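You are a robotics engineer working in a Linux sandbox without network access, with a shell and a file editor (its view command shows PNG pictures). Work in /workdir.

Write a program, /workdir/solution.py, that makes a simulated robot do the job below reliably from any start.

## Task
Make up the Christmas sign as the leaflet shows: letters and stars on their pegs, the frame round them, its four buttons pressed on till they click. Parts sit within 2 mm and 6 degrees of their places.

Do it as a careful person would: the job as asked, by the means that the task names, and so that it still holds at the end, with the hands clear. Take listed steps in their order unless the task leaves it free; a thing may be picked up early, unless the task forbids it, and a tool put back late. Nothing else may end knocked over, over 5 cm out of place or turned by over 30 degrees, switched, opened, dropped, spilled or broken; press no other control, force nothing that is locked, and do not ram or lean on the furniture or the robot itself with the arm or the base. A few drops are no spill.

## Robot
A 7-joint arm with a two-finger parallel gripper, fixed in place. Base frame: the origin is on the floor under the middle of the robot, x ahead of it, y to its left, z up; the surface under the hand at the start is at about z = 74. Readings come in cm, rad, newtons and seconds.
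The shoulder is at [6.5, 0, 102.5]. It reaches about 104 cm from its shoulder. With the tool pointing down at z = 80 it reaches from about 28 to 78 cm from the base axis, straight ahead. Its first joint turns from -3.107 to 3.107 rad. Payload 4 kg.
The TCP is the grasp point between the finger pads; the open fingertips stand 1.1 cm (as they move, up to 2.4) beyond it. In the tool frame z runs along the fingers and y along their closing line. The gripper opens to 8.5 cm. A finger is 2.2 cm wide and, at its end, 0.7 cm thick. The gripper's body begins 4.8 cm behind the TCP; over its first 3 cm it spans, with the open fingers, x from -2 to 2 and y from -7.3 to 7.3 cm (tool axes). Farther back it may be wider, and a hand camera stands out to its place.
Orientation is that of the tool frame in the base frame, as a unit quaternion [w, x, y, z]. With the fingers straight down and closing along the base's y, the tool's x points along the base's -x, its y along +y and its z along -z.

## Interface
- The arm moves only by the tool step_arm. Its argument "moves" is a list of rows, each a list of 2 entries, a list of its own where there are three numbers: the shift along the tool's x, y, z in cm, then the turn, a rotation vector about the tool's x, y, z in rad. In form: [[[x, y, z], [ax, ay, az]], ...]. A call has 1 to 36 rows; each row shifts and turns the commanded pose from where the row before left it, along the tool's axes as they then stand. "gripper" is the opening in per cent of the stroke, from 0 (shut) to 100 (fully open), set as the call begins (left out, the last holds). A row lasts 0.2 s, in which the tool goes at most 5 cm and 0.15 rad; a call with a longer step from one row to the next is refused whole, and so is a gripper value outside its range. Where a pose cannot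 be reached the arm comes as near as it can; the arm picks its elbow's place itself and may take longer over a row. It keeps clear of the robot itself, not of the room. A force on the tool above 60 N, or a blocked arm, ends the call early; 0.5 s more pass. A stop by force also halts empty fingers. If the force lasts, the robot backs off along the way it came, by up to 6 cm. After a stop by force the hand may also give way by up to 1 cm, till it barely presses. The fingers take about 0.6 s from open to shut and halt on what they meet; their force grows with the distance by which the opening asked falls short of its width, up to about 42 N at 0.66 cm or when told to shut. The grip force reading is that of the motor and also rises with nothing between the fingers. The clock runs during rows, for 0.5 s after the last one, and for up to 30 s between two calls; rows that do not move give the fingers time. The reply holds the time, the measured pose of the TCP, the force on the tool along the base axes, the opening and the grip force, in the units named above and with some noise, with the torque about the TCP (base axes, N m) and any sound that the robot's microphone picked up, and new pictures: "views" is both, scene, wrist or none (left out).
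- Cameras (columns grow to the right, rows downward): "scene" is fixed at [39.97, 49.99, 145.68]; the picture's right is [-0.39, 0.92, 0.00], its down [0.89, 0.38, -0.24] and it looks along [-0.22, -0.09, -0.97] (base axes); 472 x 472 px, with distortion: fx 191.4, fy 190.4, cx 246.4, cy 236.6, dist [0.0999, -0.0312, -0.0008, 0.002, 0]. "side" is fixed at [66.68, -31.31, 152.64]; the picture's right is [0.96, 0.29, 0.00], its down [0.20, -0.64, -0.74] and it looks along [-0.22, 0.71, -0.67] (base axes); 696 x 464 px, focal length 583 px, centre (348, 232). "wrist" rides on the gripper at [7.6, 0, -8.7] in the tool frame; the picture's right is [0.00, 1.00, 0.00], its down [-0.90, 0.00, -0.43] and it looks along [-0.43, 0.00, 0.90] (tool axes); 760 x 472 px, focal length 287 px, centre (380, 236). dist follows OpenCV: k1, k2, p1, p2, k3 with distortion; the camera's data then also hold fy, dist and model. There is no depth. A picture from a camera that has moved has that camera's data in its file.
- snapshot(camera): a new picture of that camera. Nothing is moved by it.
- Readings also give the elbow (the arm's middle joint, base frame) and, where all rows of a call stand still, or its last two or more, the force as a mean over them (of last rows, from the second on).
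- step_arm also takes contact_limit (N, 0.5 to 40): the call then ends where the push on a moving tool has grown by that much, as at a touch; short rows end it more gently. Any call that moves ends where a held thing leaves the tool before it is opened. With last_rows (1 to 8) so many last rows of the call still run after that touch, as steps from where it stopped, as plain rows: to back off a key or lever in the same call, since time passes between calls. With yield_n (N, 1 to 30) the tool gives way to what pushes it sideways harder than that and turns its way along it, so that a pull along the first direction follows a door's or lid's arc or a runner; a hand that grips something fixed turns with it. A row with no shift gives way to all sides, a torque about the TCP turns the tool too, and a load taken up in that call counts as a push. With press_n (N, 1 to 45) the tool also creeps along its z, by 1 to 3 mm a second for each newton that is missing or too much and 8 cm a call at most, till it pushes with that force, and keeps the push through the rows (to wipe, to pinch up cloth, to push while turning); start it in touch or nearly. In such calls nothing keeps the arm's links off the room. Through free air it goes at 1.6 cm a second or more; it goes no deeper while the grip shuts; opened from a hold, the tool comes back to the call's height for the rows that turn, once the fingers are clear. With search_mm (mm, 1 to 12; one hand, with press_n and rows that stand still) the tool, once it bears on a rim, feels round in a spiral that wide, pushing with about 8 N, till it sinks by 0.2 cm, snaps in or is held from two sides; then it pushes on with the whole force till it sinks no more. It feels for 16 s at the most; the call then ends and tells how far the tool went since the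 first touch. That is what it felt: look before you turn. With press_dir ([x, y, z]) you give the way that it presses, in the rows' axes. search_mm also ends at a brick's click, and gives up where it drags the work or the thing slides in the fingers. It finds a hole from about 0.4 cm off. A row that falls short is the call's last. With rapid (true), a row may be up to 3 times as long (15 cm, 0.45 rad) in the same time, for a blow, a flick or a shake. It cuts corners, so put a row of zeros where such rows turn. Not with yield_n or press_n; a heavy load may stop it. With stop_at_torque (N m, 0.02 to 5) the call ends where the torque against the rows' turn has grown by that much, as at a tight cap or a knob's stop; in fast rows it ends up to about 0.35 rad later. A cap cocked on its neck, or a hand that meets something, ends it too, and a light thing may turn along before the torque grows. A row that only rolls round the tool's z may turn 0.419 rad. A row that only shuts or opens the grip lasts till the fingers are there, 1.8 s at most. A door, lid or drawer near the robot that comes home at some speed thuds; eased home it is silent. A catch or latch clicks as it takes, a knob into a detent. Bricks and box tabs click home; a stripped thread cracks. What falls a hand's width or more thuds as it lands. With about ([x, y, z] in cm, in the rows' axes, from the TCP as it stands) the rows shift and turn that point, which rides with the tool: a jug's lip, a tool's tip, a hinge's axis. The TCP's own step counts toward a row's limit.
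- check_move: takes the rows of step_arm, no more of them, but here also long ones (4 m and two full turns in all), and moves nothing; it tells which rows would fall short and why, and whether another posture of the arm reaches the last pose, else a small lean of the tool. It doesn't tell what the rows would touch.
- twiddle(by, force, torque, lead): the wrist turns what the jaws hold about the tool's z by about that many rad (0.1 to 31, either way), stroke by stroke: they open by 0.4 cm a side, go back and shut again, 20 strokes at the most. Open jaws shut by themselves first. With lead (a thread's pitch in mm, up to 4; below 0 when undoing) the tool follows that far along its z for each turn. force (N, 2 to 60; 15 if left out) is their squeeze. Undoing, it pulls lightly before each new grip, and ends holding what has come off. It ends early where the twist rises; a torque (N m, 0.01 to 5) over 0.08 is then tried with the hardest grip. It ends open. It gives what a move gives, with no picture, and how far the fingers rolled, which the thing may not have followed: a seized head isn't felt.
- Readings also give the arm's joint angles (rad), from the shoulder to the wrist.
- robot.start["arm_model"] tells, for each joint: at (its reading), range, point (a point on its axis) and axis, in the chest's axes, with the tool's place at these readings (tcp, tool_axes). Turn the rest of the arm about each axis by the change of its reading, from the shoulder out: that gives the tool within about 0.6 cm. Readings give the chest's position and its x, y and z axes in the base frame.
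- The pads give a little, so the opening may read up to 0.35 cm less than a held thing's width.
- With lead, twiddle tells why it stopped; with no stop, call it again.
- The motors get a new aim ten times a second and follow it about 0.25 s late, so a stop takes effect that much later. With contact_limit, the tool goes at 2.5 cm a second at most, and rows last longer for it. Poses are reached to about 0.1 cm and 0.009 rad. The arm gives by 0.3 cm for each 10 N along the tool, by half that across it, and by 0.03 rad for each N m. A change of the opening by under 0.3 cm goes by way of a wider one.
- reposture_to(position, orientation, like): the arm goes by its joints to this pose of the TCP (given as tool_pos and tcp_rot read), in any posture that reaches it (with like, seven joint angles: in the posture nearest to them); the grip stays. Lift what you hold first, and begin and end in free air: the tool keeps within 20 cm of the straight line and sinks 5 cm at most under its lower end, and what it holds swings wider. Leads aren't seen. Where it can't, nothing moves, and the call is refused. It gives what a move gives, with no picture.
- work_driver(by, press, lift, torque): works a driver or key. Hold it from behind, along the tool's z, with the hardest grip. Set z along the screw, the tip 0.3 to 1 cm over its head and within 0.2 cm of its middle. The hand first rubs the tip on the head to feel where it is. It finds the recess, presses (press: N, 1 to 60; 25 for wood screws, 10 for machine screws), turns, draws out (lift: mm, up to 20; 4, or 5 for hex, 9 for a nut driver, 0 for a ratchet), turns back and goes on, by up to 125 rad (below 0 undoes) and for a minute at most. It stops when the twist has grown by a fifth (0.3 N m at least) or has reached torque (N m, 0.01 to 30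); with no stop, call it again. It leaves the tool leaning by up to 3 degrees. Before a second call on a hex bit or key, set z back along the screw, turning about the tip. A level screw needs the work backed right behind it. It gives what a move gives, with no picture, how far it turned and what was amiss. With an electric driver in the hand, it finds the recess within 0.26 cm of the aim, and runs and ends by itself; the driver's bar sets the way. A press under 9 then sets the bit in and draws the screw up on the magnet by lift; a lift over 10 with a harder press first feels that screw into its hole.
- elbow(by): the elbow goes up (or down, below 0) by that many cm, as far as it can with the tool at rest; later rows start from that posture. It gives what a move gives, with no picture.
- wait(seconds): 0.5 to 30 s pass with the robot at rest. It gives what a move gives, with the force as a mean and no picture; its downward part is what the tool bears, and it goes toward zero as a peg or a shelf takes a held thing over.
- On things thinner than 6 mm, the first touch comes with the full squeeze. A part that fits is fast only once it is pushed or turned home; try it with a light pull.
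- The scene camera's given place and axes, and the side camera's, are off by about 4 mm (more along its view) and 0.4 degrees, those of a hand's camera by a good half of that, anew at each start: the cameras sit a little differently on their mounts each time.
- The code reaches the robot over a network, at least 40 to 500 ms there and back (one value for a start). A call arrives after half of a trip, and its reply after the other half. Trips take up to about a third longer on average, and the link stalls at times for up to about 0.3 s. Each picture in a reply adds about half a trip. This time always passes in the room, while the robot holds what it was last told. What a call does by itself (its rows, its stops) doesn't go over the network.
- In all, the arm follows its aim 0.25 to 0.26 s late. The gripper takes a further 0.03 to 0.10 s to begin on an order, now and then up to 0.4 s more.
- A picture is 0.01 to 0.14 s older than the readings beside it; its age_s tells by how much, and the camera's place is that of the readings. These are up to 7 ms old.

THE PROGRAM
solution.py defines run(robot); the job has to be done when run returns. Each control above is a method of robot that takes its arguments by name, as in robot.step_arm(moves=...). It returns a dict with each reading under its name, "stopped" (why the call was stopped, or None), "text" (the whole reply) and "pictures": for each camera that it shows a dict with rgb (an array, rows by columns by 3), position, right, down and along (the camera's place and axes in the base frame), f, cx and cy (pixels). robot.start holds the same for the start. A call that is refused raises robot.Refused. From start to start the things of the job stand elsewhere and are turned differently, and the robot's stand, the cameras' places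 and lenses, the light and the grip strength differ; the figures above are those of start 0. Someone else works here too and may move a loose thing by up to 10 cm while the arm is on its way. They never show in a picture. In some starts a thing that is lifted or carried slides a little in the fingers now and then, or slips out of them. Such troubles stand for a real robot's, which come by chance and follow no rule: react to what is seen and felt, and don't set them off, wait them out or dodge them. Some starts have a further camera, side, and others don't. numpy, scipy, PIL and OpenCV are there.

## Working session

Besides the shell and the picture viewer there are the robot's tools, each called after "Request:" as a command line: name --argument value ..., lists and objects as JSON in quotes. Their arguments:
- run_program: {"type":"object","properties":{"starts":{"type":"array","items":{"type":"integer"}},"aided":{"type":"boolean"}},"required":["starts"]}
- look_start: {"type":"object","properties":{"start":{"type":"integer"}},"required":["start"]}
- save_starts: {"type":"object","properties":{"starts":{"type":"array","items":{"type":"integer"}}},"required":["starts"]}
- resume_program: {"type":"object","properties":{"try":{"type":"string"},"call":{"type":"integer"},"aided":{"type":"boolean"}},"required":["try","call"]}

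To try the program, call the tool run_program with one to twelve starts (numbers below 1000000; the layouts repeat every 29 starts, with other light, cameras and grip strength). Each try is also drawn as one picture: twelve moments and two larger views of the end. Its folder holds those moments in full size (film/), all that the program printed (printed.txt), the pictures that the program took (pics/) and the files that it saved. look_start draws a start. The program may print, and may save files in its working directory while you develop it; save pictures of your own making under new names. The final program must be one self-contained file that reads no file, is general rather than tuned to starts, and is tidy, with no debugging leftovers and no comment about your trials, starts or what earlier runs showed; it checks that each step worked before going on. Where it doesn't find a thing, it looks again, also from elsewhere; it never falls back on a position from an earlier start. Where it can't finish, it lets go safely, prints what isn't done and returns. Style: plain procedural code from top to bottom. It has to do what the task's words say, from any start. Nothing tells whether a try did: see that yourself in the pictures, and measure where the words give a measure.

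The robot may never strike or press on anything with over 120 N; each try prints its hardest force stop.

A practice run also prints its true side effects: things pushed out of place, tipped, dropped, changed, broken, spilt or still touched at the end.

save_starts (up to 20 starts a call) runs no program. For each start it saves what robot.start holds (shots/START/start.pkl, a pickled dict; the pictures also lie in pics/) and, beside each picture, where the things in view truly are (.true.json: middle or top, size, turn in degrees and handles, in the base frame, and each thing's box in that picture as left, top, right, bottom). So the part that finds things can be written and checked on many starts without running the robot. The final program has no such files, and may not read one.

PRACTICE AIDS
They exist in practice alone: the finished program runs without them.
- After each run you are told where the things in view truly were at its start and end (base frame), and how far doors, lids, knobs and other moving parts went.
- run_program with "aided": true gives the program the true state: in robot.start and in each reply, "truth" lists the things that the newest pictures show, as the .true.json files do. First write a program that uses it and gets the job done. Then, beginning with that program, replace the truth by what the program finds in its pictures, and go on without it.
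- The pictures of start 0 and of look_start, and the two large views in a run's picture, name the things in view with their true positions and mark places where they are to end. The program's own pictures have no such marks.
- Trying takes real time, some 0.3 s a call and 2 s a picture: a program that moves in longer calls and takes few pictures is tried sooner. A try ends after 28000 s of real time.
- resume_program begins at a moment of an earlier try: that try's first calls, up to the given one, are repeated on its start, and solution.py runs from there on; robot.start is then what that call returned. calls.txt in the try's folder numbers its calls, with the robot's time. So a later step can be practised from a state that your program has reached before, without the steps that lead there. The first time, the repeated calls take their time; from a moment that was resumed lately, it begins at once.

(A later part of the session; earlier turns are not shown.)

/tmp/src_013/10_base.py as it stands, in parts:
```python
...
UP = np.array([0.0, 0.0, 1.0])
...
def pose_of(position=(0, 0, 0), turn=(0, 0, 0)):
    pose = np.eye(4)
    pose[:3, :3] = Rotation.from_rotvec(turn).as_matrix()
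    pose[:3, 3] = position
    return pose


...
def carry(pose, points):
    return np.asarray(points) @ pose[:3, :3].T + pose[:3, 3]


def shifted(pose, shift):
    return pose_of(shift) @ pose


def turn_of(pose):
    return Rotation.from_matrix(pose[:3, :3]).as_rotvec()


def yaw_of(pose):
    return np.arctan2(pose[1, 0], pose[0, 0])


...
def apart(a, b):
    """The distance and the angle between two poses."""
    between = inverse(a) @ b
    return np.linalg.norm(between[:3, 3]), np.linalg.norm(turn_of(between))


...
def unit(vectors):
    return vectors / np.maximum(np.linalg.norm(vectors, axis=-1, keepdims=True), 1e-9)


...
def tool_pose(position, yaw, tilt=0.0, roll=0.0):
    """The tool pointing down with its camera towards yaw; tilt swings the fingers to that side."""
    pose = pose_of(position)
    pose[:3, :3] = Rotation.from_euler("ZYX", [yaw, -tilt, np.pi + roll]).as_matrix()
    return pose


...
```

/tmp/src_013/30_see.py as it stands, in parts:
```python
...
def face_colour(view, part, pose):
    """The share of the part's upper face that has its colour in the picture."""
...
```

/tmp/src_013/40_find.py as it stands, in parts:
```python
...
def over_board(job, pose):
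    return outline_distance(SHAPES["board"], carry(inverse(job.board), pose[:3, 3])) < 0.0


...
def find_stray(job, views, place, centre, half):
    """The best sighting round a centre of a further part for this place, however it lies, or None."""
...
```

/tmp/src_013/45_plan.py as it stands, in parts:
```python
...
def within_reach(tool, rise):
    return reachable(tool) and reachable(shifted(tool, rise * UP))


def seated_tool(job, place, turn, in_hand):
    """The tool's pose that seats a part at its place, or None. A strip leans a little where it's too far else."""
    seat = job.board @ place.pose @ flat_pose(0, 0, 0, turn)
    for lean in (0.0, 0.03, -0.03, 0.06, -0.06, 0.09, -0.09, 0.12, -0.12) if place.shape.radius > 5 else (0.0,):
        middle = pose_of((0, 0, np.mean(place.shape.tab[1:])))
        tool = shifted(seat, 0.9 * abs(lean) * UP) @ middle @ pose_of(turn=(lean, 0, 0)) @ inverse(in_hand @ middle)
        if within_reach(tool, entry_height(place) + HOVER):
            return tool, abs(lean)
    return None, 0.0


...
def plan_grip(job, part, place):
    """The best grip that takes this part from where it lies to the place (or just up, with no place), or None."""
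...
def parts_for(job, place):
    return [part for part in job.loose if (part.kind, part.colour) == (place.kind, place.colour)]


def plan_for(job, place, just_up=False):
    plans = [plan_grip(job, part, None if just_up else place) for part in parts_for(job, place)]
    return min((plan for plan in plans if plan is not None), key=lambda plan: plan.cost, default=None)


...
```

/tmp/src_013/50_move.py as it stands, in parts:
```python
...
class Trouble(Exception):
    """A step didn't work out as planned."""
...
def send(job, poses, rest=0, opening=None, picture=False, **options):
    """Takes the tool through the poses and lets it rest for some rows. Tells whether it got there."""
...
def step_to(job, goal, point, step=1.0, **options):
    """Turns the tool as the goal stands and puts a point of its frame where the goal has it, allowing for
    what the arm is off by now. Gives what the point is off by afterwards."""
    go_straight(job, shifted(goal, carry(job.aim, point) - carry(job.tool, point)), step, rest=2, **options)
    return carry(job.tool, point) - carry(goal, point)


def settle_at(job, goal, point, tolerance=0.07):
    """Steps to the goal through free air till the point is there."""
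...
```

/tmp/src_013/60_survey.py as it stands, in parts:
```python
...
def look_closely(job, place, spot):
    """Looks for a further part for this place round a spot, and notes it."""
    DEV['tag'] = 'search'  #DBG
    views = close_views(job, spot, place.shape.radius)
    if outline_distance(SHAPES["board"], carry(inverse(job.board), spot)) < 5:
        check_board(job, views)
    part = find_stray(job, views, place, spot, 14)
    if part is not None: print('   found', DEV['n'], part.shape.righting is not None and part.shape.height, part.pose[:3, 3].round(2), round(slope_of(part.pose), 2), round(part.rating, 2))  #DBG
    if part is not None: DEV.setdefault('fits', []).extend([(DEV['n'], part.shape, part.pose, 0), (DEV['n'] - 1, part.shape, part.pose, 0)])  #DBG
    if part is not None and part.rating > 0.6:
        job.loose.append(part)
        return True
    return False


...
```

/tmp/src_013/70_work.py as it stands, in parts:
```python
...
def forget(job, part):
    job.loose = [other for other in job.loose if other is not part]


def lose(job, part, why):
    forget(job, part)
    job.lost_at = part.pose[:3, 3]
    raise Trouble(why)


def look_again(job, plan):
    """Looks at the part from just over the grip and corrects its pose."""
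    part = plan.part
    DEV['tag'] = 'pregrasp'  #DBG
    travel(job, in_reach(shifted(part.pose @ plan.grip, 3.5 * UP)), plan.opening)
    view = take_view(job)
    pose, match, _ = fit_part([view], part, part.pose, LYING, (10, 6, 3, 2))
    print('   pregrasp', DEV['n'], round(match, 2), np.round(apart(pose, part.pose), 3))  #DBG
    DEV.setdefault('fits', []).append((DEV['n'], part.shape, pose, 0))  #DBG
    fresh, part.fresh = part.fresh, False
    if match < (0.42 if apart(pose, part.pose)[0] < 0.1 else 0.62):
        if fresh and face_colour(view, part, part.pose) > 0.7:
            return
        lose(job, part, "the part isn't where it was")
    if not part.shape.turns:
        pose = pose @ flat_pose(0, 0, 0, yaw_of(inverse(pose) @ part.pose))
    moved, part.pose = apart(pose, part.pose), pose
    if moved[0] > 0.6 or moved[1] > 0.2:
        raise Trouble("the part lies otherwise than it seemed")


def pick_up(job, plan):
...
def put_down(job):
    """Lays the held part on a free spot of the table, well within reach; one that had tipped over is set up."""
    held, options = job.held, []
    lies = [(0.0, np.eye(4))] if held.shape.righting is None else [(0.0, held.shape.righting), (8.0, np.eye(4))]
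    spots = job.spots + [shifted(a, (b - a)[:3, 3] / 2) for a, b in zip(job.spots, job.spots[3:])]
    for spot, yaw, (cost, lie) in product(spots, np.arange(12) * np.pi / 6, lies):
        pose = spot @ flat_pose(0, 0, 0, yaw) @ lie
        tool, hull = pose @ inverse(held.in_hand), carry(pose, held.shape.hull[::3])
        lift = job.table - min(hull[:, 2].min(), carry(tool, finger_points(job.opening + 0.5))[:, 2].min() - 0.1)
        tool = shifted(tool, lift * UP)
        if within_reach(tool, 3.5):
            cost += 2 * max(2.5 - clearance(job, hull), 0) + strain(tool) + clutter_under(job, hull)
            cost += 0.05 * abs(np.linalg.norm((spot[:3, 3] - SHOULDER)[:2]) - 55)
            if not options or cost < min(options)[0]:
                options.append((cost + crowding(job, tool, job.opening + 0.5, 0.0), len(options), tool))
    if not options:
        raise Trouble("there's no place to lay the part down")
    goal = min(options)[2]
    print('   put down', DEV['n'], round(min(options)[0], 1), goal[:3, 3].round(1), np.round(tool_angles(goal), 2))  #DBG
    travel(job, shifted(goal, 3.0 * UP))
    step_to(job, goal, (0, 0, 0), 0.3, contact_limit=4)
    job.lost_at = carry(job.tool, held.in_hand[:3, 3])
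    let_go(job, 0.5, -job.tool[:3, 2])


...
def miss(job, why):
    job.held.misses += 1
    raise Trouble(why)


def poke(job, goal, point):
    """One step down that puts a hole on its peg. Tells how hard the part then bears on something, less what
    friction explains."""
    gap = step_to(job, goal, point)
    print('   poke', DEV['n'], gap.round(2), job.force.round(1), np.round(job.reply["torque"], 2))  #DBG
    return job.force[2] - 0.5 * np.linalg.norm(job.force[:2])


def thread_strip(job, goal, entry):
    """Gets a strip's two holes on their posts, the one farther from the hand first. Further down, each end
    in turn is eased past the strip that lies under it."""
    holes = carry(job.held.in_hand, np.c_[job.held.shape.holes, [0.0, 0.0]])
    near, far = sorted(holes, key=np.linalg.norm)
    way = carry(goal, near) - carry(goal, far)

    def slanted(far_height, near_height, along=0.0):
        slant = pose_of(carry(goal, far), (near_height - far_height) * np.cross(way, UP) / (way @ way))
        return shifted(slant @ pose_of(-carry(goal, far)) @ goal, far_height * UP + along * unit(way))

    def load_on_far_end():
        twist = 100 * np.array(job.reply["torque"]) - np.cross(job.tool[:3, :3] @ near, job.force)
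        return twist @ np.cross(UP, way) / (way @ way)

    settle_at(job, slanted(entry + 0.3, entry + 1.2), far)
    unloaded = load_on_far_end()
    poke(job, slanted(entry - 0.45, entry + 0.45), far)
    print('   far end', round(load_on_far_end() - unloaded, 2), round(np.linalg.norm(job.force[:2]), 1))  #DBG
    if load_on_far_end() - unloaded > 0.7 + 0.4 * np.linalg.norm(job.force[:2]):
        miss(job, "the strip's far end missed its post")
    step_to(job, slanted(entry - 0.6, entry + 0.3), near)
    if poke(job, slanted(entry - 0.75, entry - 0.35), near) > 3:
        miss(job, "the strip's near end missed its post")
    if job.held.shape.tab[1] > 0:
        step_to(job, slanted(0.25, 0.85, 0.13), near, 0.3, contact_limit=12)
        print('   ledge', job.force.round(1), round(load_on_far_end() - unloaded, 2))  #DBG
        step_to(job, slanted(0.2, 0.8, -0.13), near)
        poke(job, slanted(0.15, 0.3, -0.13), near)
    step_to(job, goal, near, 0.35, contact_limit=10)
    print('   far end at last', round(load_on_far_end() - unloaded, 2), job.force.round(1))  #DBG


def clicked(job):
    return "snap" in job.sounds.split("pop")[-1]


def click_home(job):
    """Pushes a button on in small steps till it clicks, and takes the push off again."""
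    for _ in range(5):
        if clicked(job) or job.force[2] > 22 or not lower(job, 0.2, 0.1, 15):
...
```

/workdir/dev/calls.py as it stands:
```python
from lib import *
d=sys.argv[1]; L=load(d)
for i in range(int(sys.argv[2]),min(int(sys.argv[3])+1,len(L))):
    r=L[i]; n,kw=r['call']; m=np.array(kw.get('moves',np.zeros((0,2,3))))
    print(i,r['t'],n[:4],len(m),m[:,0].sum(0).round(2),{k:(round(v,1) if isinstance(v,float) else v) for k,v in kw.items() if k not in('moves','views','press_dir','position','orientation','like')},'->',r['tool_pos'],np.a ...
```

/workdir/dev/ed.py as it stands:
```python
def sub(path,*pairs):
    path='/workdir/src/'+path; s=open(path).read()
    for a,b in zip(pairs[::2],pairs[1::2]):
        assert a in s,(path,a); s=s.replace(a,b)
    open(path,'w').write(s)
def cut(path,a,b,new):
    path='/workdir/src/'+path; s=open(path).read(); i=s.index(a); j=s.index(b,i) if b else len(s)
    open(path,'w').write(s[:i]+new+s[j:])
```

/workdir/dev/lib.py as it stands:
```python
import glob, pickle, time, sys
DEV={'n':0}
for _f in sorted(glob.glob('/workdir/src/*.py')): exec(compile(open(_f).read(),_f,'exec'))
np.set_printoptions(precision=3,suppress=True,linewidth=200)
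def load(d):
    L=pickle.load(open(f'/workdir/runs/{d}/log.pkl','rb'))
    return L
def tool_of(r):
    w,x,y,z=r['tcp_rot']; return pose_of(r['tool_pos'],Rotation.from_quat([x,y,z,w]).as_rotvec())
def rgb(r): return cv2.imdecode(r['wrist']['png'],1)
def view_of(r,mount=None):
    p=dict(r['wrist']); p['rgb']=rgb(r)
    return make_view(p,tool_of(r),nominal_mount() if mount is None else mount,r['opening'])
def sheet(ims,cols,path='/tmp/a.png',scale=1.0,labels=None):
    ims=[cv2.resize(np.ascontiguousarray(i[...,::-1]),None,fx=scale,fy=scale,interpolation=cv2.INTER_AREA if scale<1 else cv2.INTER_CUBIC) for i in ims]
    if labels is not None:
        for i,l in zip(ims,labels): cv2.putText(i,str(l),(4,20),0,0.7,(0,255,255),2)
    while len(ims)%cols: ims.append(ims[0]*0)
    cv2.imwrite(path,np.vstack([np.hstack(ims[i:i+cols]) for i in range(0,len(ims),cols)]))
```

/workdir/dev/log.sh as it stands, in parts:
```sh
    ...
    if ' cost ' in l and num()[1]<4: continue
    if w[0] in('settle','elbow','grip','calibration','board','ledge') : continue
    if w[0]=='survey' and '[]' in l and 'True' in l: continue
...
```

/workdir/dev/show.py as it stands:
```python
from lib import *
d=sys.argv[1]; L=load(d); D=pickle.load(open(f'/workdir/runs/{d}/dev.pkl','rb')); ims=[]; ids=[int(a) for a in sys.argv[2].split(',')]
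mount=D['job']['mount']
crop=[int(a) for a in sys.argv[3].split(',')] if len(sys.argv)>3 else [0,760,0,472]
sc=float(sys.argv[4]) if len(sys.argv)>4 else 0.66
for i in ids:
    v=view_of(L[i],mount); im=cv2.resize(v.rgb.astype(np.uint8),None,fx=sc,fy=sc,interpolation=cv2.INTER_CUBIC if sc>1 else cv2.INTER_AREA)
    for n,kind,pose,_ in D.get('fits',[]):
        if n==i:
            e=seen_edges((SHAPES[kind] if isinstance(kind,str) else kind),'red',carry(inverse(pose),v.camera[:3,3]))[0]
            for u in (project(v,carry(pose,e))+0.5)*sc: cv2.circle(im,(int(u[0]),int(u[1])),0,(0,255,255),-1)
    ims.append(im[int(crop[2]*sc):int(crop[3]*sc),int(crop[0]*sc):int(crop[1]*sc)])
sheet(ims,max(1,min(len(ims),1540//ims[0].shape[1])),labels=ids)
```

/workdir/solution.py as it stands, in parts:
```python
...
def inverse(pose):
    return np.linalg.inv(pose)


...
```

View /tmp/a.png

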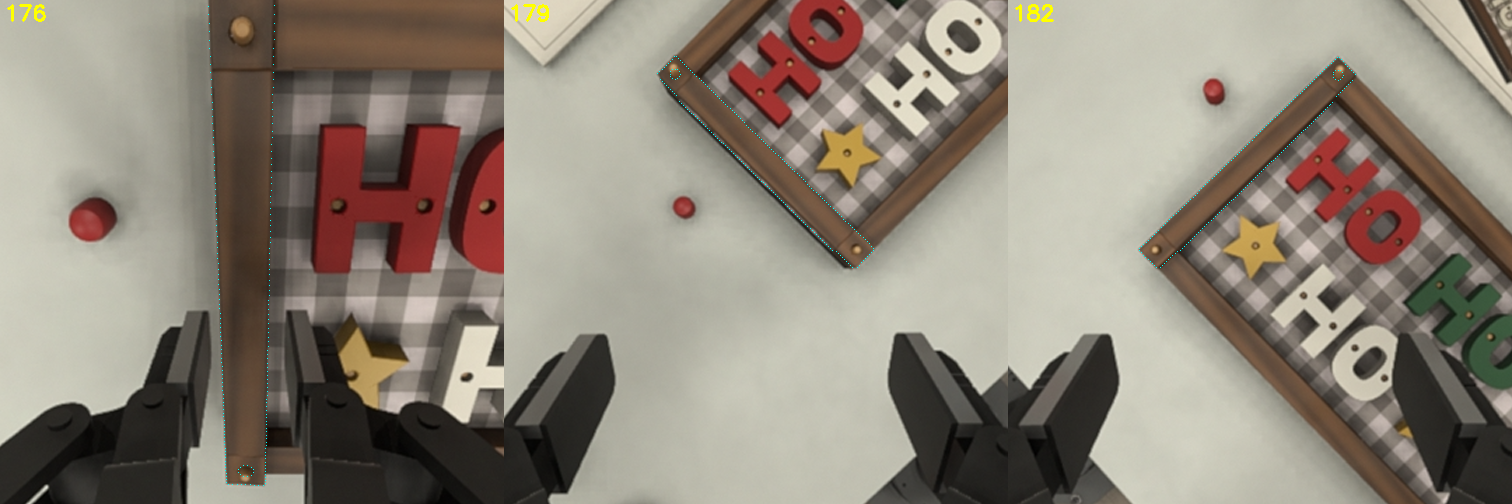

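```bash
cd /workdir && grep -n -A400 'red button t 578' runs/013_start19/dbg.txt | grep -v 'settle\|elbow\|board fit\|board off\| way ' | sed -n '1,34p;62,110p' | cut -c1-140; python3 dev/show.py 013_start19 239,241,263,283,308,310,315,333,340,351,365,376 280,480,130,330 1.25
```

```text
232:red button t 578.7 cost 0.4 grip [0.  0.  2.8] [ 1.18 -0.    0.  ] [ 1.2  1.   0.1  1.  -0.1  1.2 -1.9]
233-   pregrasp 220 1.0 [0.055 0.101]
235-   grip 1.53 1.6 35.8 [ 0.1 -0.1 -0. ] [0.066 0.007]
236-   in hand 225 0.88 [ 0. -0. -0.] [ 0.    -0.     0.005] | free 0.78 [0.03 0.08 0.02] [ 0.093 -0.045  0.147]
240-   poke 227 [ 0.   -0.05 -0.01] [-0.2  0.6 -0.4] [ 0.01  0.01 -0.01]
241-   heard 228 snap
242-   insert True [0.   0.   0.05] [-0.3  0.7  1.8] [0.01 0.05 0.  ] 1.53
243-   click 'snap' [-0.3  0.7  1.8]
244-   heard 229 pop
245-   verify 230 0.8 [-0.01  0.02  0.04] [-0.004  0.01   0.   ]
248-   heard 235 snap
249-   click 'snappopsnap' [-0.1 -1.   2.8]
250-   heard 236 pop
251-red button: the button didn't click
255-   found 239 False [49.84 40.49 76.89] 0.08 0.9
256-red button t 636.1 cost 1.7 grip [0.  0.  2.8] [ 1.18 -0.    0.  ] [ 1.6  0.8  0.9  1.7 -0.4  0.6 -0.8]
258-   pregrasp 241 1.0 [0.045 0.072]
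260-   grip 1.58 1.6 35.4 [0.  0.1 0. ] [0.084 0.009]
261-   in hand 246 0.35 [-0.01 -0.03 -0.01] [-0.     0.     0.008] | free 0.57 [-0.17 -0.45 -0.35] [-0.186  0.075  0.003]
264-   in hand 247 0.57 [-0.01  0.    0.  ] [ 0.     0.    -0.002] | free 0.6 [ 0.02  0.05 -0.1 ] [ 0.135 -0.052 -0.005]
269-   heard 250 snap
270-   poke 250 [-0.03  0.05  0.49] [-1.1 -1.2  9.6] [-0.05  0.03 -0.01]
271-red button: the part missed its pegs
272-   in hand 252 0.57 [-0.   -0.01 -0.  ] [-0. -0. -0.] | free 0.65 [-0.05 -0.11  0.44] [-0.378  0.158 -0.001]
276-   poke 254 [0.01 0.06 0.48] [-2.  -2.5  7.9] [-0.07  0.04 -0.01]
277-red button: the part missed its pegs
279-   in hand 257 0.68 [-0.   -0.01 -0.01] [-0.  0. -0.] | free 0.72 [-0.06 -0.1   0.43] [-0.377  0.157  0.   ]
283-   poke 259 [0.09 0.03 0.5 ] [-1.8 -2.7  6.7] [-0.04  0.02  0.  ]
284-red button: the part missed its pegs
285-   in hand 261 0.57 [-0.   -0.   -0.01] [-0.     0.    -0.002] | free 0.75 [-0.06 -0.13  0.38] [-0.38   0.158 -0.   ]
289-   in hand 263 0.55 [0.02 0.01 0.  ] [0.    0.    0.002] | free 0.88 [ 0.14  0.26 -0.06] [ 0.33  -0.145 -0.025]
293-   board [34.42 43.58 74.03] -44.5
294-   in hand 267 0.35 [-0.02 -0.02 -0.  ] [-0.     0.     0.001] | free 0.65 [-0.07 -0.16  0.36] [-0.344  0.132  0.01 ]
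299-   in hand 270 0.48 [0.02 0.05 0.  ] [ 0.    -0.     0.001] | free 0.75 [-0.05 -0.09 -0.22] [-0.281  0.111  0.002]
367-   pregrasp 327 0.35 [0.127 0.172]
368-red button: the part isn't where it was
372-   found 332 1.6 [ 3.39 53.89 74.03] 0.0 0.83
373-red button t 1091.1 cost 2.8 grip [0.  0.  2.8] [ 1.18 -0.    0.  ] [ 1.8  0.6 -0.4  1.9  1.   0.8 -2. ]
374-   pregrasp 333 1.0 [0.092 0.088]
376-   grip 1.61 1.6 35.7 [-0.2 -0.1 -0.1] [0.079 0.003]
378-   in hand 339 0.48 [-0.03 -0.05 -0.  ] [0.    0.    0.005] | free 0.68 [-0.06 -0.03 -0.88] [-0.866  0.355  0.019]
381-   in hand 340 0.18 [-0.   -0.06 -0.  ] [-0.  0. -0.] | free 0.68 [-0.26 -0.56 -0.87] [-0.261  0.107  0.033]
385-   in hand 342 0.35 [-0.07 -0.22 -0.  ] [-0.001  0.    -0.003] | free 0.82 [-0.29 -0.79  0.49] [-0.3    0.13   0.016]
388-   put down 342 21.6 [52.9 24.7 75.3] [0.79 1.53 0.86]
389-   stop 345 stopped in row 2: the force on the tool changed by as much as was asked; the commanded pos False [-0.4  0.3  3.5]
390-   resync 347 0.6 0.009
392-   found 349 1.6 [52.81 26.79 74.03] 0.0 0.98
393-red button t 1178.8 cost 3.0 grip [0.3 0.1 2.9] [ 0.39 -0.15  0.  ] [ 1.7  0.9  1.2  1.9 -0.8  0.7 -0.4]
395-   pregrasp 351 0.82 [0.517 0.191]
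397-   grip 1.61 1.6 35.9 [-0.1 -0.3  0.1] [0.082 0.004]
398-   heard 356 pop
399-   in hand 357 0.88 [-0.04 -0.03  0.01] [-0.    -0.     0.007] | free 0.82 [0.07 0.02 0.15] [-0.009 -0.001  0.146]
403-   in hand 359 0.85 [ 0.01 -0.01  0.  ] [-0.    -0.     0.002] | free 0.85 [ 0.05 -0.01  0.06] [-0.012  0.013  0.049]
407-   poke 361 [ 0.04 -0.01  0.02] [-0.1  0.9 -0.7] [ 0.01 -0.01 -0.01]
408-   heard 362 snap
409-   insert True [-0.02  0.05  0.01] [0.2 0.8 0.8] [0.07 0.02 0.03] 1.61
410-   click 'snap' [0.2 0.8 0.8]
411-   verify 364 0.92 [ 0.    0.01 -0.01] [0.007 0.014 0.002]
412-red button t 1225.6 cost 3.1 grip [0.6 0.  2.9] [ 0.  -0.3  0. ] [ 0.8  0.9 -0.1  1.3  0.3  1.   1.6]
413-   pregrasp 365 0.35 [0.181 0.136]
415-   grip 1.54 1.6 35.8 [ 0.2  0.1 -0.1] [0.073 0.004]
416-   put down 369 0.8 [14.  52.8 76.5] [0.24 0.9  0.  ]
419-   found 376 1.6 [15.58 53.16 74.03] 0.0 0.98
420-red button t 1266.7 cost 3.1 grip [0.6 0.  2.9] [ 0.  -0.3  0. ] [ 0.3  0.9 -1.1  1.9  0.8  0.6  0.5]
422-   pregrasp 379 1.0 [0.006 0.007]
424-   grip 1.56 1.6 36.2 [ 0.3 -0.1  0.1] [0.062 0.002]
425-   put down 383 0.8 [52.6 24.9 76.5] [1.57 0.9  0.  ]
430-   found 392 False [52.58 26.25 74.03] 0.0 1.0
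431-red button t 1325.5 cost 0.1 grip [0.  0.  2.8] [ 0.39 -0.    0.  ] [ 1.6  0.9  1.2  1.9 -0.7  0.6 -0.5]
433-   pregrasp 394 1.0 [0.016 0.205]
435-   grip 1.6 1.6 36.0 [-0.2 -0.2  0.1] [0.066 0.002]
436-   in hand 399 0.62 [ 0.01 -0.   -0.  ] [ 0.    -0.     0.008] | free 0.82 [-0.12 -0.07 -0.3 ] [ 0.031 -0.095  0.062]
439-   in hand 400 0.8 [-0.01  0.    0.  ] [ 0. -0. -0.] | free 0.82 [0.04 0.02 0.04] [ 0.008 -0.019 -0.002]
443-   poke 402 [-0.03 -0.04  0.04] [ 0.3 -0.  -0.1] [ 0.02  0.01 -0.01]
444-   insert True [-0.09 -0.04  0.04] [-2.6 -0.1  0.8] [-0.01  0.05  0.01] 1.6
445-   heard 406 snap
446-   click 'snap' [-2.7 -1.9  7.8]
447-   verify 409 0.95 [-0.01  0.07 -0.23] [ 0.007 -0.033  0.002]
448-red button t 1374.6 cost 5.6 grip [ 0.9 -0.   2.8] [3.14 0.7  0.  ] [ 1.   0.7 -0.3  1.6  0.2  0.9 -1.1]
450-   unwind 410 True [0.998, 0.733, -0.222, 2.15, 0.737, -0.396, -0.108] [ 1.38 53.35 80.28  0.4   0.7   0.  ]
451-   leg 412 [-0.46  0.   -1.46  1.8   0.55  0.64  0.01] 0.2 [ 41.8  38.  116.5]
452-   leg 413 [ 0.37  0.2  -0.66  1.61  0.36  0.89 -0.06] 0.0 [ 41.1  39.5 110.8]
453-   leg 414 [1.   0.3  0.   1.45 0.   1.1  0.  ] 0.0 [ 34.2  44.  107.4]
```

View /tmp/a.png

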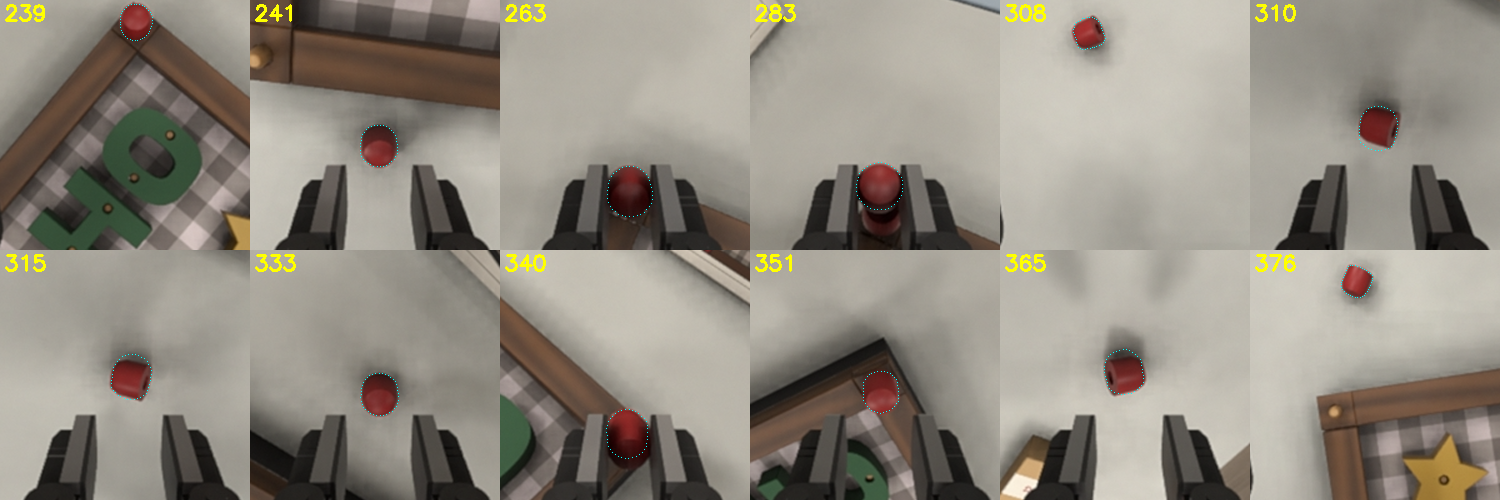

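```bash
cd /workdir && python3 dev/calls.py 013_start19 248 253 | cut -c1-170; python3 dev/calls.py 013_start19 333 347 | cut -c1-170; grep -A12 'red button t 1374' runs/013_start19/dbg.txt | cut -c1-130 | tail -8; grep -A22 'red button t 1374' runs/013_start19/dbg.txt | cut -c1-130 | tail -10
```

```text
248 695.0 step 3 [-0.03  0.15  0.59] {'contact_limit': 8} -> [49.69, 40.35, 81.37] [ 0.401  0.206 -0.001] F [0.8, -0.7, 1.2] 1.58   
249 696.2 step 3 [-0.06 -0.06  0.06] {'contact_limit': 8} -> [49.6, 40.38, 81.35] [ 0.401  0.206 -0.001] F [2.2, -0.1, 2.3] 1.58   
250 697.4 step 3 [-0.11  0.01  0.66] {} -> [49.59, 40.42, 81.17] [0.399 0.209 0.001] F [-0.9, -2.5, 9.7] 1.58 snap  
251 698.6 step 3 [ 0.48 -0.   -2.35] {} -> [49.64, 40.44, 82.99] [ 0.399  0.206 -0.001] F [-1.0, -0.3, -0.3] 1.58   
252 706.7 step 36 [-0.21  0.17  1.06] {} -> [49.85, 40.4, 81.93] [ 2.365  0.196 -0.002] F [0.8, -1.3, -0.1] 1.58   PIC
253 708.7 step 3 [-0.18 -0.01  0.6 ] {'contact_limit': 8} -> [49.83, 40.31, 81.31] [ 2.365  0.195 -0.   ] F [-0.6, -0.5, -0.1] 1.58   
333 1124.8 step 19 [23.46 34.04 11.95] {'gripper': 27.1} -> [41.66, 57.18, 79.99] [ 1.458 -0.001  0.001] F [-0.5, 0.8, 0.5] 2.34   PIC
334 1126.6 step 4 [0.15 0.05 1.4 ] {'contact_limit': 8} -> [41.73, 57.26, 78.69] [ 1.458 -0.004  0.001] F [0.1, -0.1, 0.1] 2.34   
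335 1128.6 step 7 [ 0.06 -0.01  1.9 ] {'contact_limit': 6} -> [41.79, 57.36, 76.77] [ 1.458 -0.004  0.001] F [0.8, -0.3, -0.4] 2.34   
336 1130.0 step 3 [0. 0. 0.] {'gripper': 0.0} -> [41.79, 57.37, 76.78] [ 1.458 -0.001  0.001] F [-0.3, 0.2, -0.1] 1.61   
337 1131.2 step 3 [ 0.   0.  -2.5] {} -> [41.72, 57.49, 79.28] [ 1.458 -0.001  0.001] F [-0.4, -0.9, -0.7] 1.61   
338 1133.6 elbo 0 [0. 0. 0.] {'by': 20} -> [41.76, 57.38, 79.28] [ 1.46  -0.004  0.001] F [-0.3, 0.1, -0.3] 1.61   
339 1137.7 step 17 [-14.96  11.76  -2.15] {} -> [49.55, 40.14, 81.52] [ 1.175 -0.002  0.001] F [-0.7, -0.8, -0.4] 1.61   PIC
340 1143.6 step 23 [-4.56  0.66 -1.73] {} -> [49.58, 37.21, 81.1] [1.534 0.932 0.02 ] F [-0.3, 0.5, -0.7] 1.61   PIC
341 1148.9 elbo 0 [0. 0. 0.] {'by': 20} -> [49.56, 37.22, 81.1] [1.534 0.932 0.02 ] F [-0.2, 0.8, 0.2] 1.61   
342 1152.3 step 14 [-0.16  1.11 -0.58] {} -> [50.64, 37.29, 81.19] [1.858 1.213 0.055] F [0.3, -0.8, -0.5] 1.61   PIC
343 1163.0 step 36 [ -8.7    0.19 -12.21] {} -> [52.9, 24.79, 78.9] [1.157 1.511 0.484] F [-4.5, 1.1, 12.5] 1.61   
344 1163.8 step 1 [0. 0. 0.] {} -> [52.89, 24.79, 78.9] [1.173 1.514 0.467] F [-4.3, -0.3, 12.5] 1.61   PIC
345 1165.0 step 14 [-3.55  0.09  0.03] {'contact_limit': 4} -> [52.9, 24.76, 78.97] [1.124 1.519 0.515] F [-0.4, 0.3, 3.5] 1.61  stopped in row 2: the force on the tool  
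346 1166.6 step 3 [0. 0. 0.] {'gripper': 24.8} -> [52.95, 24.74, 79.01] [1.019 1.52  0.624] F [-1.3, -0.4, 5.3] 2.11   
347 1168.2 step 5 [ 0.06 -0.03 -3.  ] {} -> [53.12, 21.68, 79.05] [0.983 1.526 0.664] F [0.3, -0.7, 0.7] 2.11   PIC
   leg 414 [1.   0.3  0.   1.45 0.   1.1  0.  ] 0.0 [ 34.2  44.  107.4]
   pregrasp 415 1.0 [0.032 0.016]
   settle 0.065 0.1
   grip 1.61 1.6 36.0 [ 0.1 -0.   0. ] [0.073 0.006]
   put down 419 0.6 [ 5.2 57.4 76.8] [ 1.28 -0.5  -0.  ]
   elbow [2.419, 0.674, 0.663, 1.876, 0.01, 0.504, -1.136] (np.float64(0.22250428534301525), np.float64(0.006588869899039141))
   way 425 3 0 0.91
   found 426 False [ 4.86 56.31 74.03] 0.0 0.95
red button t 1429.9 cost 0.0 grip [0.  0.  2.8] [ 1.18 -0.    0.  ] [ 1.7  0.7  0.7  1.9 -1.1  1.   2.1]
   elbow [1.477, 0.62, 0.382, 1.871, -0.983, 0.799, 1.991] (np.float64(0.24365241495280965), np.float64(0.003915109150307439))
   pregrasp 428 1.0 [0.069 0.106]
   settle 0.101 0.0
   grip 1.62 1.6 35.7 [-0.  -0.1 -0. ] [0.135 0.007]
   elbow [1.723, 0.867, 0.251, 1.391, -0.248, 0.915, 0.017] (np.float64(0.21343040484947975), np.float64(0.006213596911761325))
   in hand 434 0.7 [-0.01  0.   -0.  ] [ 0.    -0.     0.008] | free 0.75 [-0.02 -0.03 -0.1 ] [ 0.048 -0.021  0.016]
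   board fit 79 79 marks 2 2
   board off [ 0.013 -0.043  0.01 ] [-0.0001  0.     -0.0063]
   settle 0.039 -0.0
```

```bash
cd /workdir && for f in runs/00[5-9]_*/dbg.txt runs/013_*/dbg.txt; do grep -H -A6 'slipped out' $f | grep 'slipped\|found' | cut -c6-120; done; ls -d runs/00[5-9]_* runs/013_* | wc -l; python3 dev/calls.py 013_start14 49 52 | cut -c1-150;  python3 dev/calls.py 013_start16 65 68 | cut -c1-150; cat dev/ed.py; cat dev/tiptail.py
```

```text
009_start1/dbg.txt:white H: the part slipped out of the fingers
009_start1/dbg.txt-   found 74 False [34.98 71.65 74.01] 0.0 1.0
009_start1/dbg.txt:yellow star: the part slipped out of the fingers
009_start1/dbg.txt-   found 110 False [42.3  72.99 74.01] 0.0 0.92
009_start12/dbg.txt:green O: the part slipped out of the fingers
009_start12/dbg.txt-   found 64 False [55.65 28.35 75.11] 0.01 0.84
009_start15/dbg.txt:yellow star: the part slipped out of the fingers
009_start15/dbg.txt-   found 112 False [ 67.39 -65.71  73.98] 0.0 0.83
009_start15/dbg.txt:yellow star: the part slipped out of the fingers
009_start15/dbg.txt-   found 120 False [ 67.82 -65.76  73.98] 0.0 0.7
009_start15/dbg.txt:red button: the part slipped out of the fingers
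009_start15/dbg.txt-   found 276 False [  2.54 -37.45  73.98] 0.0 1.0
009_start24/dbg.txt:green O: the part slipped out of the fingers
009_start24/dbg.txt-   found 64 False [36.89  1.46 73.99] 0.0 0.94
009_start24/dbg.txt:green O: the part slipped out of the fingers
009_start24/dbg.txt-   found 76 False [51.85 22.67 75.79] 0.0 0.97
009_start24/dbg.txt:yellow star: the part slipped out of the fingers
009_start24/dbg.txt-   found 149 False [68.25 56.19 73.99] 0.0 0.81
013_start14/dbg.txt:green H: the part slipped out of the fingers
013_start14/dbg.txt-   found 54 False [30.88 50.63 73.96] 0.0 1.0
013_start16/dbg.txt:green O: the part slipped out of the fingers
013_start16/dbg.txt-   found 70 False [56.74 12.14 74.02] 0.0 0.99
27
49 198.7 step 3 [0. 0. 0.] {'gripper': 0.0} -> [30.57, 51.04, 76.33] [ 0.184  0.008 -0.001] F [0.4, 0.2, 0.5] 5.01   
50 200.0 step 3 [ 0.   0.  -2.5] {} -> [30.5, 51.1, 78.91] [ 0.184  0.008 -0.001] F [-0.3, -0.5, -0.1] 5.01   
51 202.2 step 25 [35.5   6.97 -1.11] {} -> [37.57, 49.59, 81.72] [-0.01   0.002 -0.006] F [0.2, -1.6, -0.2] 0.01  stopped in row 8: the held thing lef
52 203.6 step 3 [ 0.    0.01 -2.4 ] {} -> [37.37, 49.63, 84.17] [-0.008  0.002 -0.004] F [0.1, 0.6, 0.3] 0.01   
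65 229.2 step 3 [ 0.   0.  -2.5] {} -> [55.91, 10.28, 78.89] [-1.22  -0.001  0.002] F [0.5, 0.1, 0.5] 4.95   
66 231.5 elbo 0 [0. 0. 0.] {'by': 20} -> [55.96, 10.22, 78.92] [-1.223 -0.002  0.003] F [0.4, 0.0, 0.0] 4.95   
67 234.8 step 36 [  1.29 -13.61  -2.98] {} -> [57.23, 13.9, 81.98] [-0.681  0.002  0.001] F [0.6, -0.6, -0.6] 0.0  stopped in row 13: the held thing l
68 236.1 step 3 [ 0.  -0.  -2.4] {} -> [57.2, 13.88, 84.57] [-0.681  0.004  0.001] F [0.1, -0.3, 0.1] 0.0   
def sub(path,*pairs):
    path='/workdir/src/'+path; s=open(path).read()
    for a,b in zip(pairs[::2],pairs[1::2]):
        assert a in s,(path,a); s=s.replace(a,b)
    open(path,'w').write(s)
def cut(path,a,b,new):
    path='/workdir/src/'+path; s=open(path).read(); i=s.index(a); j=s.index(b,i) if b else len(s)
    open(path,'w').write(s[:i]+new+s[j:])


_fill = fill
def fill(job, place):
    if place.kind in ('H', 'O', 'star'): return
    DEV['count'] = DEV.get('count', -1) + 1
    if DEV['count'] in (1, 3, 7): return _fill(job, place)
    if DEV['count'] in (0, 4):
        az = azimuth_of(job.board[:3, 3])
        travel(job, pose_from_polar([az, 46, 92, -0.95, 0.45, 0]))
        send(job, in_short_steps(job.aim, polar_path([polar_of(job.aim), np.array([az, 44, 90, 0, 0.8, 0]), np.array([az, 48, 90, 1.1, 0.7, 0])], 4.0)), rest=2)
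        print('FLIP', job.reply['joint angles'])
        if DEV['count'] == 4:
            send(job, in_short_steps(job.aim, polar_path([polar_of(job.aim), np.array([az, 52, 86, 0.7, 0.0, 0]), np.array([az, 55, 84, -1.3, 0.0, 0])], 4.0)), rest=2)
            print('STUCK', job.reply['joint angles'])
    def drop(job):
        del DEV['after_pick']
        held = job.held
        up = SimpleNamespace(**vars(held.shape))
        up.righting = pose_of(turn=(1.08, 0, 0)) if held.kind != 'button' else pose_of(turn=(0, -1.15, 0))
        if DEV['count'] == 6:
            spot = job.board @ pose_of((2, 1, 0))
            travel(job, tool_pose(spot[:3, 3] + 8 * UP, azimuth_of(spot[:3, 3]), 0.5))
            job.lost_at, job.held = carry(job.tool, held.in_hand[:3, 3]), None
            send(job, [], rest=3, opening=4.0)
        elif held.kind == 'button':
            spot = min(job.spots, key=lambda s: abs(np.linalg.norm((s[:3, 3] - SHOULDER)[:2]) - 66) + 5 * max(4 - clearance(job, s[None, :3, 3] + UP), 0))
            travel(job, tool_pose(spot[:3, 3] + 5 * UP, azimuth_of(spot[:3, 3]) + 0.8, tool_angles(job.tool)[1] + 1.0))
            lower(job, 2.5, 0.3, 3)
            job.lost_at, job.held = carry(job.tool, held.in_hand[:3, 3]), None
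            send(job, [], rest=3, opening=2.4)
        else:
            rise(job, 7.0)
            go_straight(job, job.aim @ pose_of(turn=(0.8 * (1 if DEV['count'] else -1), 0, 0)), 1.0, rest=2)
            job.lost_at, job.held = carry(job.tool, held.in_hand[:3, 3]), None
            send(job, [], rest=3, opening=4.0)
        raise Trouble('DROPPED ON PURPOSE')
    DEV['after_pick'] = drop
    _fill(job, place)
def check_sign(job): pass
```

```bash
cd /workdir/dev && cat > e30.py <<'P'
from ed import *
cut('70_work.py','def thread_strip','def clicked','''def thread_strip(job, goal, entry):
    """Gets a strip's two holes on their posts, the one farther from the hand first.

    The lap joints have next to no play. So each strip is kept to the outside of its posts, and each end of an
    upper strip is eased past the one under it in turn.
    """
    holes = carry(job.held.in_hand, np.c_[job.held.shape.holes, [0.0, 0.0]])
    near, far = sorted(holes, key=np.linalg.norm)
    way = carry(goal, near) - carry(goal, far)
    outward = unit(np.cross(UP, way) * (np.cross(UP, way) @ (goal - job.board)[:3, 3]))

    def slanted(far_height, near_height, along=0.0, aside=0.0):
        slant = pose_of(carry(goal, far), (near_height - far_height) * np.cross(way, UP) / (way @ way))
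        return shifted(slant @ pose_of(-carry(goal, far)) @ goal, far_height * UP + along * unit(way) + aside * outward)

    def load_on_far_end():
        twist = 100 * np.array(job.reply["torque"]) - np.cross(job.tool[:3, :3] @ near, job.force)
        return twist @ np.cross(UP, way) / (way @ way)

    settle_at(job, slanted(entry + 0.3, entry + 1.2), far)
    unloaded = load_on_far_end()
    poke(job, slanted(entry - 0.45, entry + 0.45), far)
    print('   far end', round(load_on_far_end() - unloaded, 2), round(np.linalg.norm(job.force[:2]), 1))  #DBG
    if load_on_far_end() - unloaded > 0.7 + 0.4 * np.linalg.norm(job.force[:2]):
        miss(job, "the strip's far end missed its post")
    step_to(job, slanted(entry - 0.6, entry + 0.3), near)
    if poke(job, slanted(entry - 0.75, entry - 0.35), near) > 3:
        miss(job, "the strip's near end missed its post")
    if job.held.shape.tab[1] > 0:
        for far_height, near_height, along in ((0.75, 1.1, 0.13), (0.25, 0.85, 0.13), (0.2, 0.8, -0.13), (0.15, 0.3, -0.13)):
            gap = step_to(job, slanted(far_height, near_height, along, 0.13), near, 0.3, contact_limit=12)
            print('   ledge', gap.round(2), job.force.round(1), round(load_on_far_end() - unloaded, 2))  #DBG
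    for _ in range(3):
        height = step_to(job, slanted(0, 0, 0, 0.15), near, 0.35, contact_limit=10)[2]
        print('   far end at last', round(load_on_far_end() - unloaded, 2), job.force.round(1), round(height, 2), round(job.force @ outward, 1))  #DBG
        if height < 0.18:
            break
        print('   wiggle', DEV['n'])  #DBG
        sways = (0.12, 0.25, 0.25, 0.12, 0.0, -0.12, -0.25, -0.25, -0.12, 0.0)
        send(job, [slanted(height - 0.13, height - 0.13, along, 0.22) for along in sways], rest=2)


''')
sub('45_plan.py','''    plans = [plan_grip(job, part, None if just_up else place) for part in parts_for(job, place)]
''','''    """The best grip on any part for this place; one that lies on the board has to go first."""
    parts = [part for part in parts_for(job, place) if over_board(job, part.pose)] or parts_for(job, place)
    plans = [plan_grip(job, part, None if just_up else place) for part in parts]
''')
sub('60_survey.py','''    if part is not None and part.rating > 0.6:
        job.loose.append(part)
        return True
    return False
''','''    seat = job.board @ place.pose
    if (part is None or part.rating < 0.6) and min(face_colour(view, place, seat) for view in views) > 0.8:
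        part = SimpleNamespace(kind=place.kind, colour=place.colour, shape=place.shape, fresh=True, pose=seat, rating=0.7)
    if part is None or part.rating < 0.6:
        return False
    job.loose.append(part)
    return True
''')
sub('70_work.py','''    if match < (0.42 if apart(pose, part.pose)[0] < 0.1 else 0.62):
        if fresh and face_colour(view, part, part.pose) > 0.7:
            return
        lose(job, part, "the part isn't where it was")
''','''    if match < (0.42 if apart(pose, part.pose)[0] < 0.1 else 0.62):
        forget(job, part)
        other = find_stray(job, [view], part, part.pose[:3, 3], 3) if part.kind == "button" else None
        if other is not None and other.rating > 0.75:
            job.loose.append(other)
            raise Trouble("the part lies otherwise than it seemed")
        if fresh and face_colour(view, part, part.pose) > 0.7:
            job.loose.append(part)
            return
        lose(job, part, "the part isn't where it was")
''')
P
PYTHONPATH=.:$PYTHONPATH python3 e30.py; cat > t14.py <<'P'
from lib import *
d='013_start19'; L=load(d); D=pickle.load(open(f'/workdir/runs/{d}/dev.pkl','rb'))
job=SimpleNamespace(**D['job']); job.held=None; job.loose=[]
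place=job.places[-1]
for p in job.places[-4:]: p.filled=False
for n,shape,pose,_ in D['fits']:
    if n in (310,315,321,327,365,379,415):
        v=view_of(L[n],job.mount); t=time.time()
        o=find_stray(job,[v],place,pose[:3,3],3)
        print(n,pose[:3,3].round(2),round(yaw_of(pose),2),'->',None if o is None else (o.shape.height,o.shape.righting is not None,o.pose[:3,3].round(2),round(yaw_of(o.pose),2),round(o.rating,2)),round(time.time()-t,1))
P
python3 t14.py
```

```text
310 [ 3.32 53.89 74.03] 2.65 -> (1.6, True, array([ 3.29, 53.84, 74.03]), np.float64(-2.3), np.float64(0.68)) 1.5
315 [ 3.14 54.04 74.03] 2.56 -> (1.6, True, array([ 3.26, 53.82, 74.03]), np.float64(-2.37), np.float64(0.8)) 1.3
321 [ 3.3  53.88 74.03] 2.64 -> (1.6, True, array([ 3.27, 53.82, 74.03]), np.float64(-2.31), np.float64(0.68)) 1.5
327 [ 3.15 54.06 74.03] 2.54 -> (1.6, True, array([ 3.26, 53.84, 74.03]), np.float64(-2.56), np.float64(0.68)) 1.5
365 [ 3.57 53.9  74.03] -0.2 -> (1.6, True, array([ 3.3 , 53.84, 74.03]), np.float64(-1.57), np.float64(0.8)) 1.4
379 [52.82 26.79 74.03] -1.48 -> (1.6, True, array([52.82, 26.79, 74.03]), np.float64(-1.48), np.float64(0.98)) 1.0
415 [15.59 53.12 74.03] -1.34 -> (1.6, True, array([15.59, 53.12, 74.03]), np.float64(-1.34), np.float64(0.98)) 1.1
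```

```bash
cd /workdir/dev && cat > e31.py <<'P'
from ed import *
cut('70_work.py','''    if match < (0.42 if apart''','''    if not part.shape.turns:''','''    if match < (0.42 if apart(pose, part.pose)[0] < 0.1 else 0.62):
        if part.kind == "button" and lies_otherwise(job, view, part):
            raise Trouble("the part lies otherwise than it seemed")
        if fresh and face_colour(view, part, part.pose) > 0.7:
            return
        lose(job, part, "the part isn't where it was")
''')
sub('70_work.py','''def look_again(job, plan):''','''def lies_otherwise(job, view, part):
    """Whether a close picture shows that a part lies another way up or round; if so, that is noted."""
    forget(job, part)
    other = find_stray(job, [view], part, part.pose[:3, 3], 3)
    found = other is not None and other.rating > 0.62
    job.loose.append(other if found else part)
    return found


def look_again(job, plan):''',
'''    lies = [(0.0, np.eye(4))] if held.shape.righting is None else [(0.0, held.shape.righting), (8.0, np.eye(4))]
''','''    as_held = pose_of(turn=turn_of(tool_pose((0, 0, 0), 0.0) @ held.in_hand))
    lies = [(0.0, np.eye(4) if held.shape.righting is None else held.shape.righting), (8.0, np.eye(4)), (16.0, as_held)]
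''',
'''        if within_reach(tool, 3.5):
            cost += 2 * max(2.5''','''        if tool[2, 2] < -0.57 and within_reach(tool, 3.5):
            cost += 2 * max(2.5''')
P
PYTHONPATH=.:$PYTHONPATH python3 e31.py; cd ..; ./build.sh; sed -i "s/if w\[0\] in('settle','elbow','grip','calibration','board','ledge') : continue/if w[0] in('settle','elbow','grip','calibration','board','leg') or (w[0]=='final' and min(num()[1::2])>0.8) or (w[0]=='way' and num()[2]==0) or (w[0]=='ledge' and num()[5]<1.5): continue/" dev/log.sh; grep -n 'short strip t\|long strip t' runs/013_start14/dbg.txt | head -3 | cut -c1-60;  grep -A1 'long strip t' runs/013_start14/dbg.txt | grep pregr; head -3 runs/013_start14/calls.txt
```

```text
1801 solution.py
116:brown long strip t 369.5 cost 1.7 grip [-5.3 -0.   2.8] 
138:brown long strip t 422.1 cost 0.8 grip [-5.8  0.   2.7] 
157:brown short strip t 456.6 cost 0.3 grip [0.  0.  2.7] [ 
   pregrasp 124 1.0 [0.015 0.   ]
   pregrasp 144 1.0 [0.019 0.002]
1 1.1 s step_arm
2 3.4 s reposture_to
3 6.2 s reposture_to
```

```bash
cd /workdir && cat > dev/sliptail.py <<'P'


_send, _pick_up = send, pick_up
def pick_up(job, plan):
    _pick_up(job, plan)
    if 'rng' not in DEV: DEV['rng'] = np.random.default_rng(int(abs(job.robot.start['tool_pos'][0]) * 1000) + SEED)
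    key = sum(p.filled for p in job.places)
    if key != DEV.get('slipped_at'):
        DEV['slipped_at'] = key
        DEV['slip'] = DEV['rng'].random() < CHANCE.get(plan.part.kind, 0.25)
def send(job, poses, rest=0, opening=None, picture=False, **options):
    poses = list(poses)
    if DEV.get('slip') and job.held is not None and picture and len(poses) > 6:
        DEV['slip'] = False
        k = int(DEV['rng'].integers(1, len(poses) - 2))
        _send(job, poses[:k])
        held, job.held = job.held, None
        at = carry(inverse(job.board) @ job.tool, held.in_hand[:3, 3])
        print('SLIP', DEV['n'], held.kind, at.round(1))
        _send(job, poses[k:k + 4], opening=job.opening + 0.9)
        job.held = held
        _send(job, [], rest=2, opening=0.0)
        poses = poses[k + 4:]
    return _send(job, poses, rest, opening, picture, **options)
SEED = 0
CHANCE = {'long strip': 0.45, 'short strip': 0.45, 'button': 0.3}
P
cat src/*.py dev/sliptail.py dev/logtail.py > solution.py; python3 -c "import ast;ast.parse(open('solution.py').read())"
```

```text
(no output)
```

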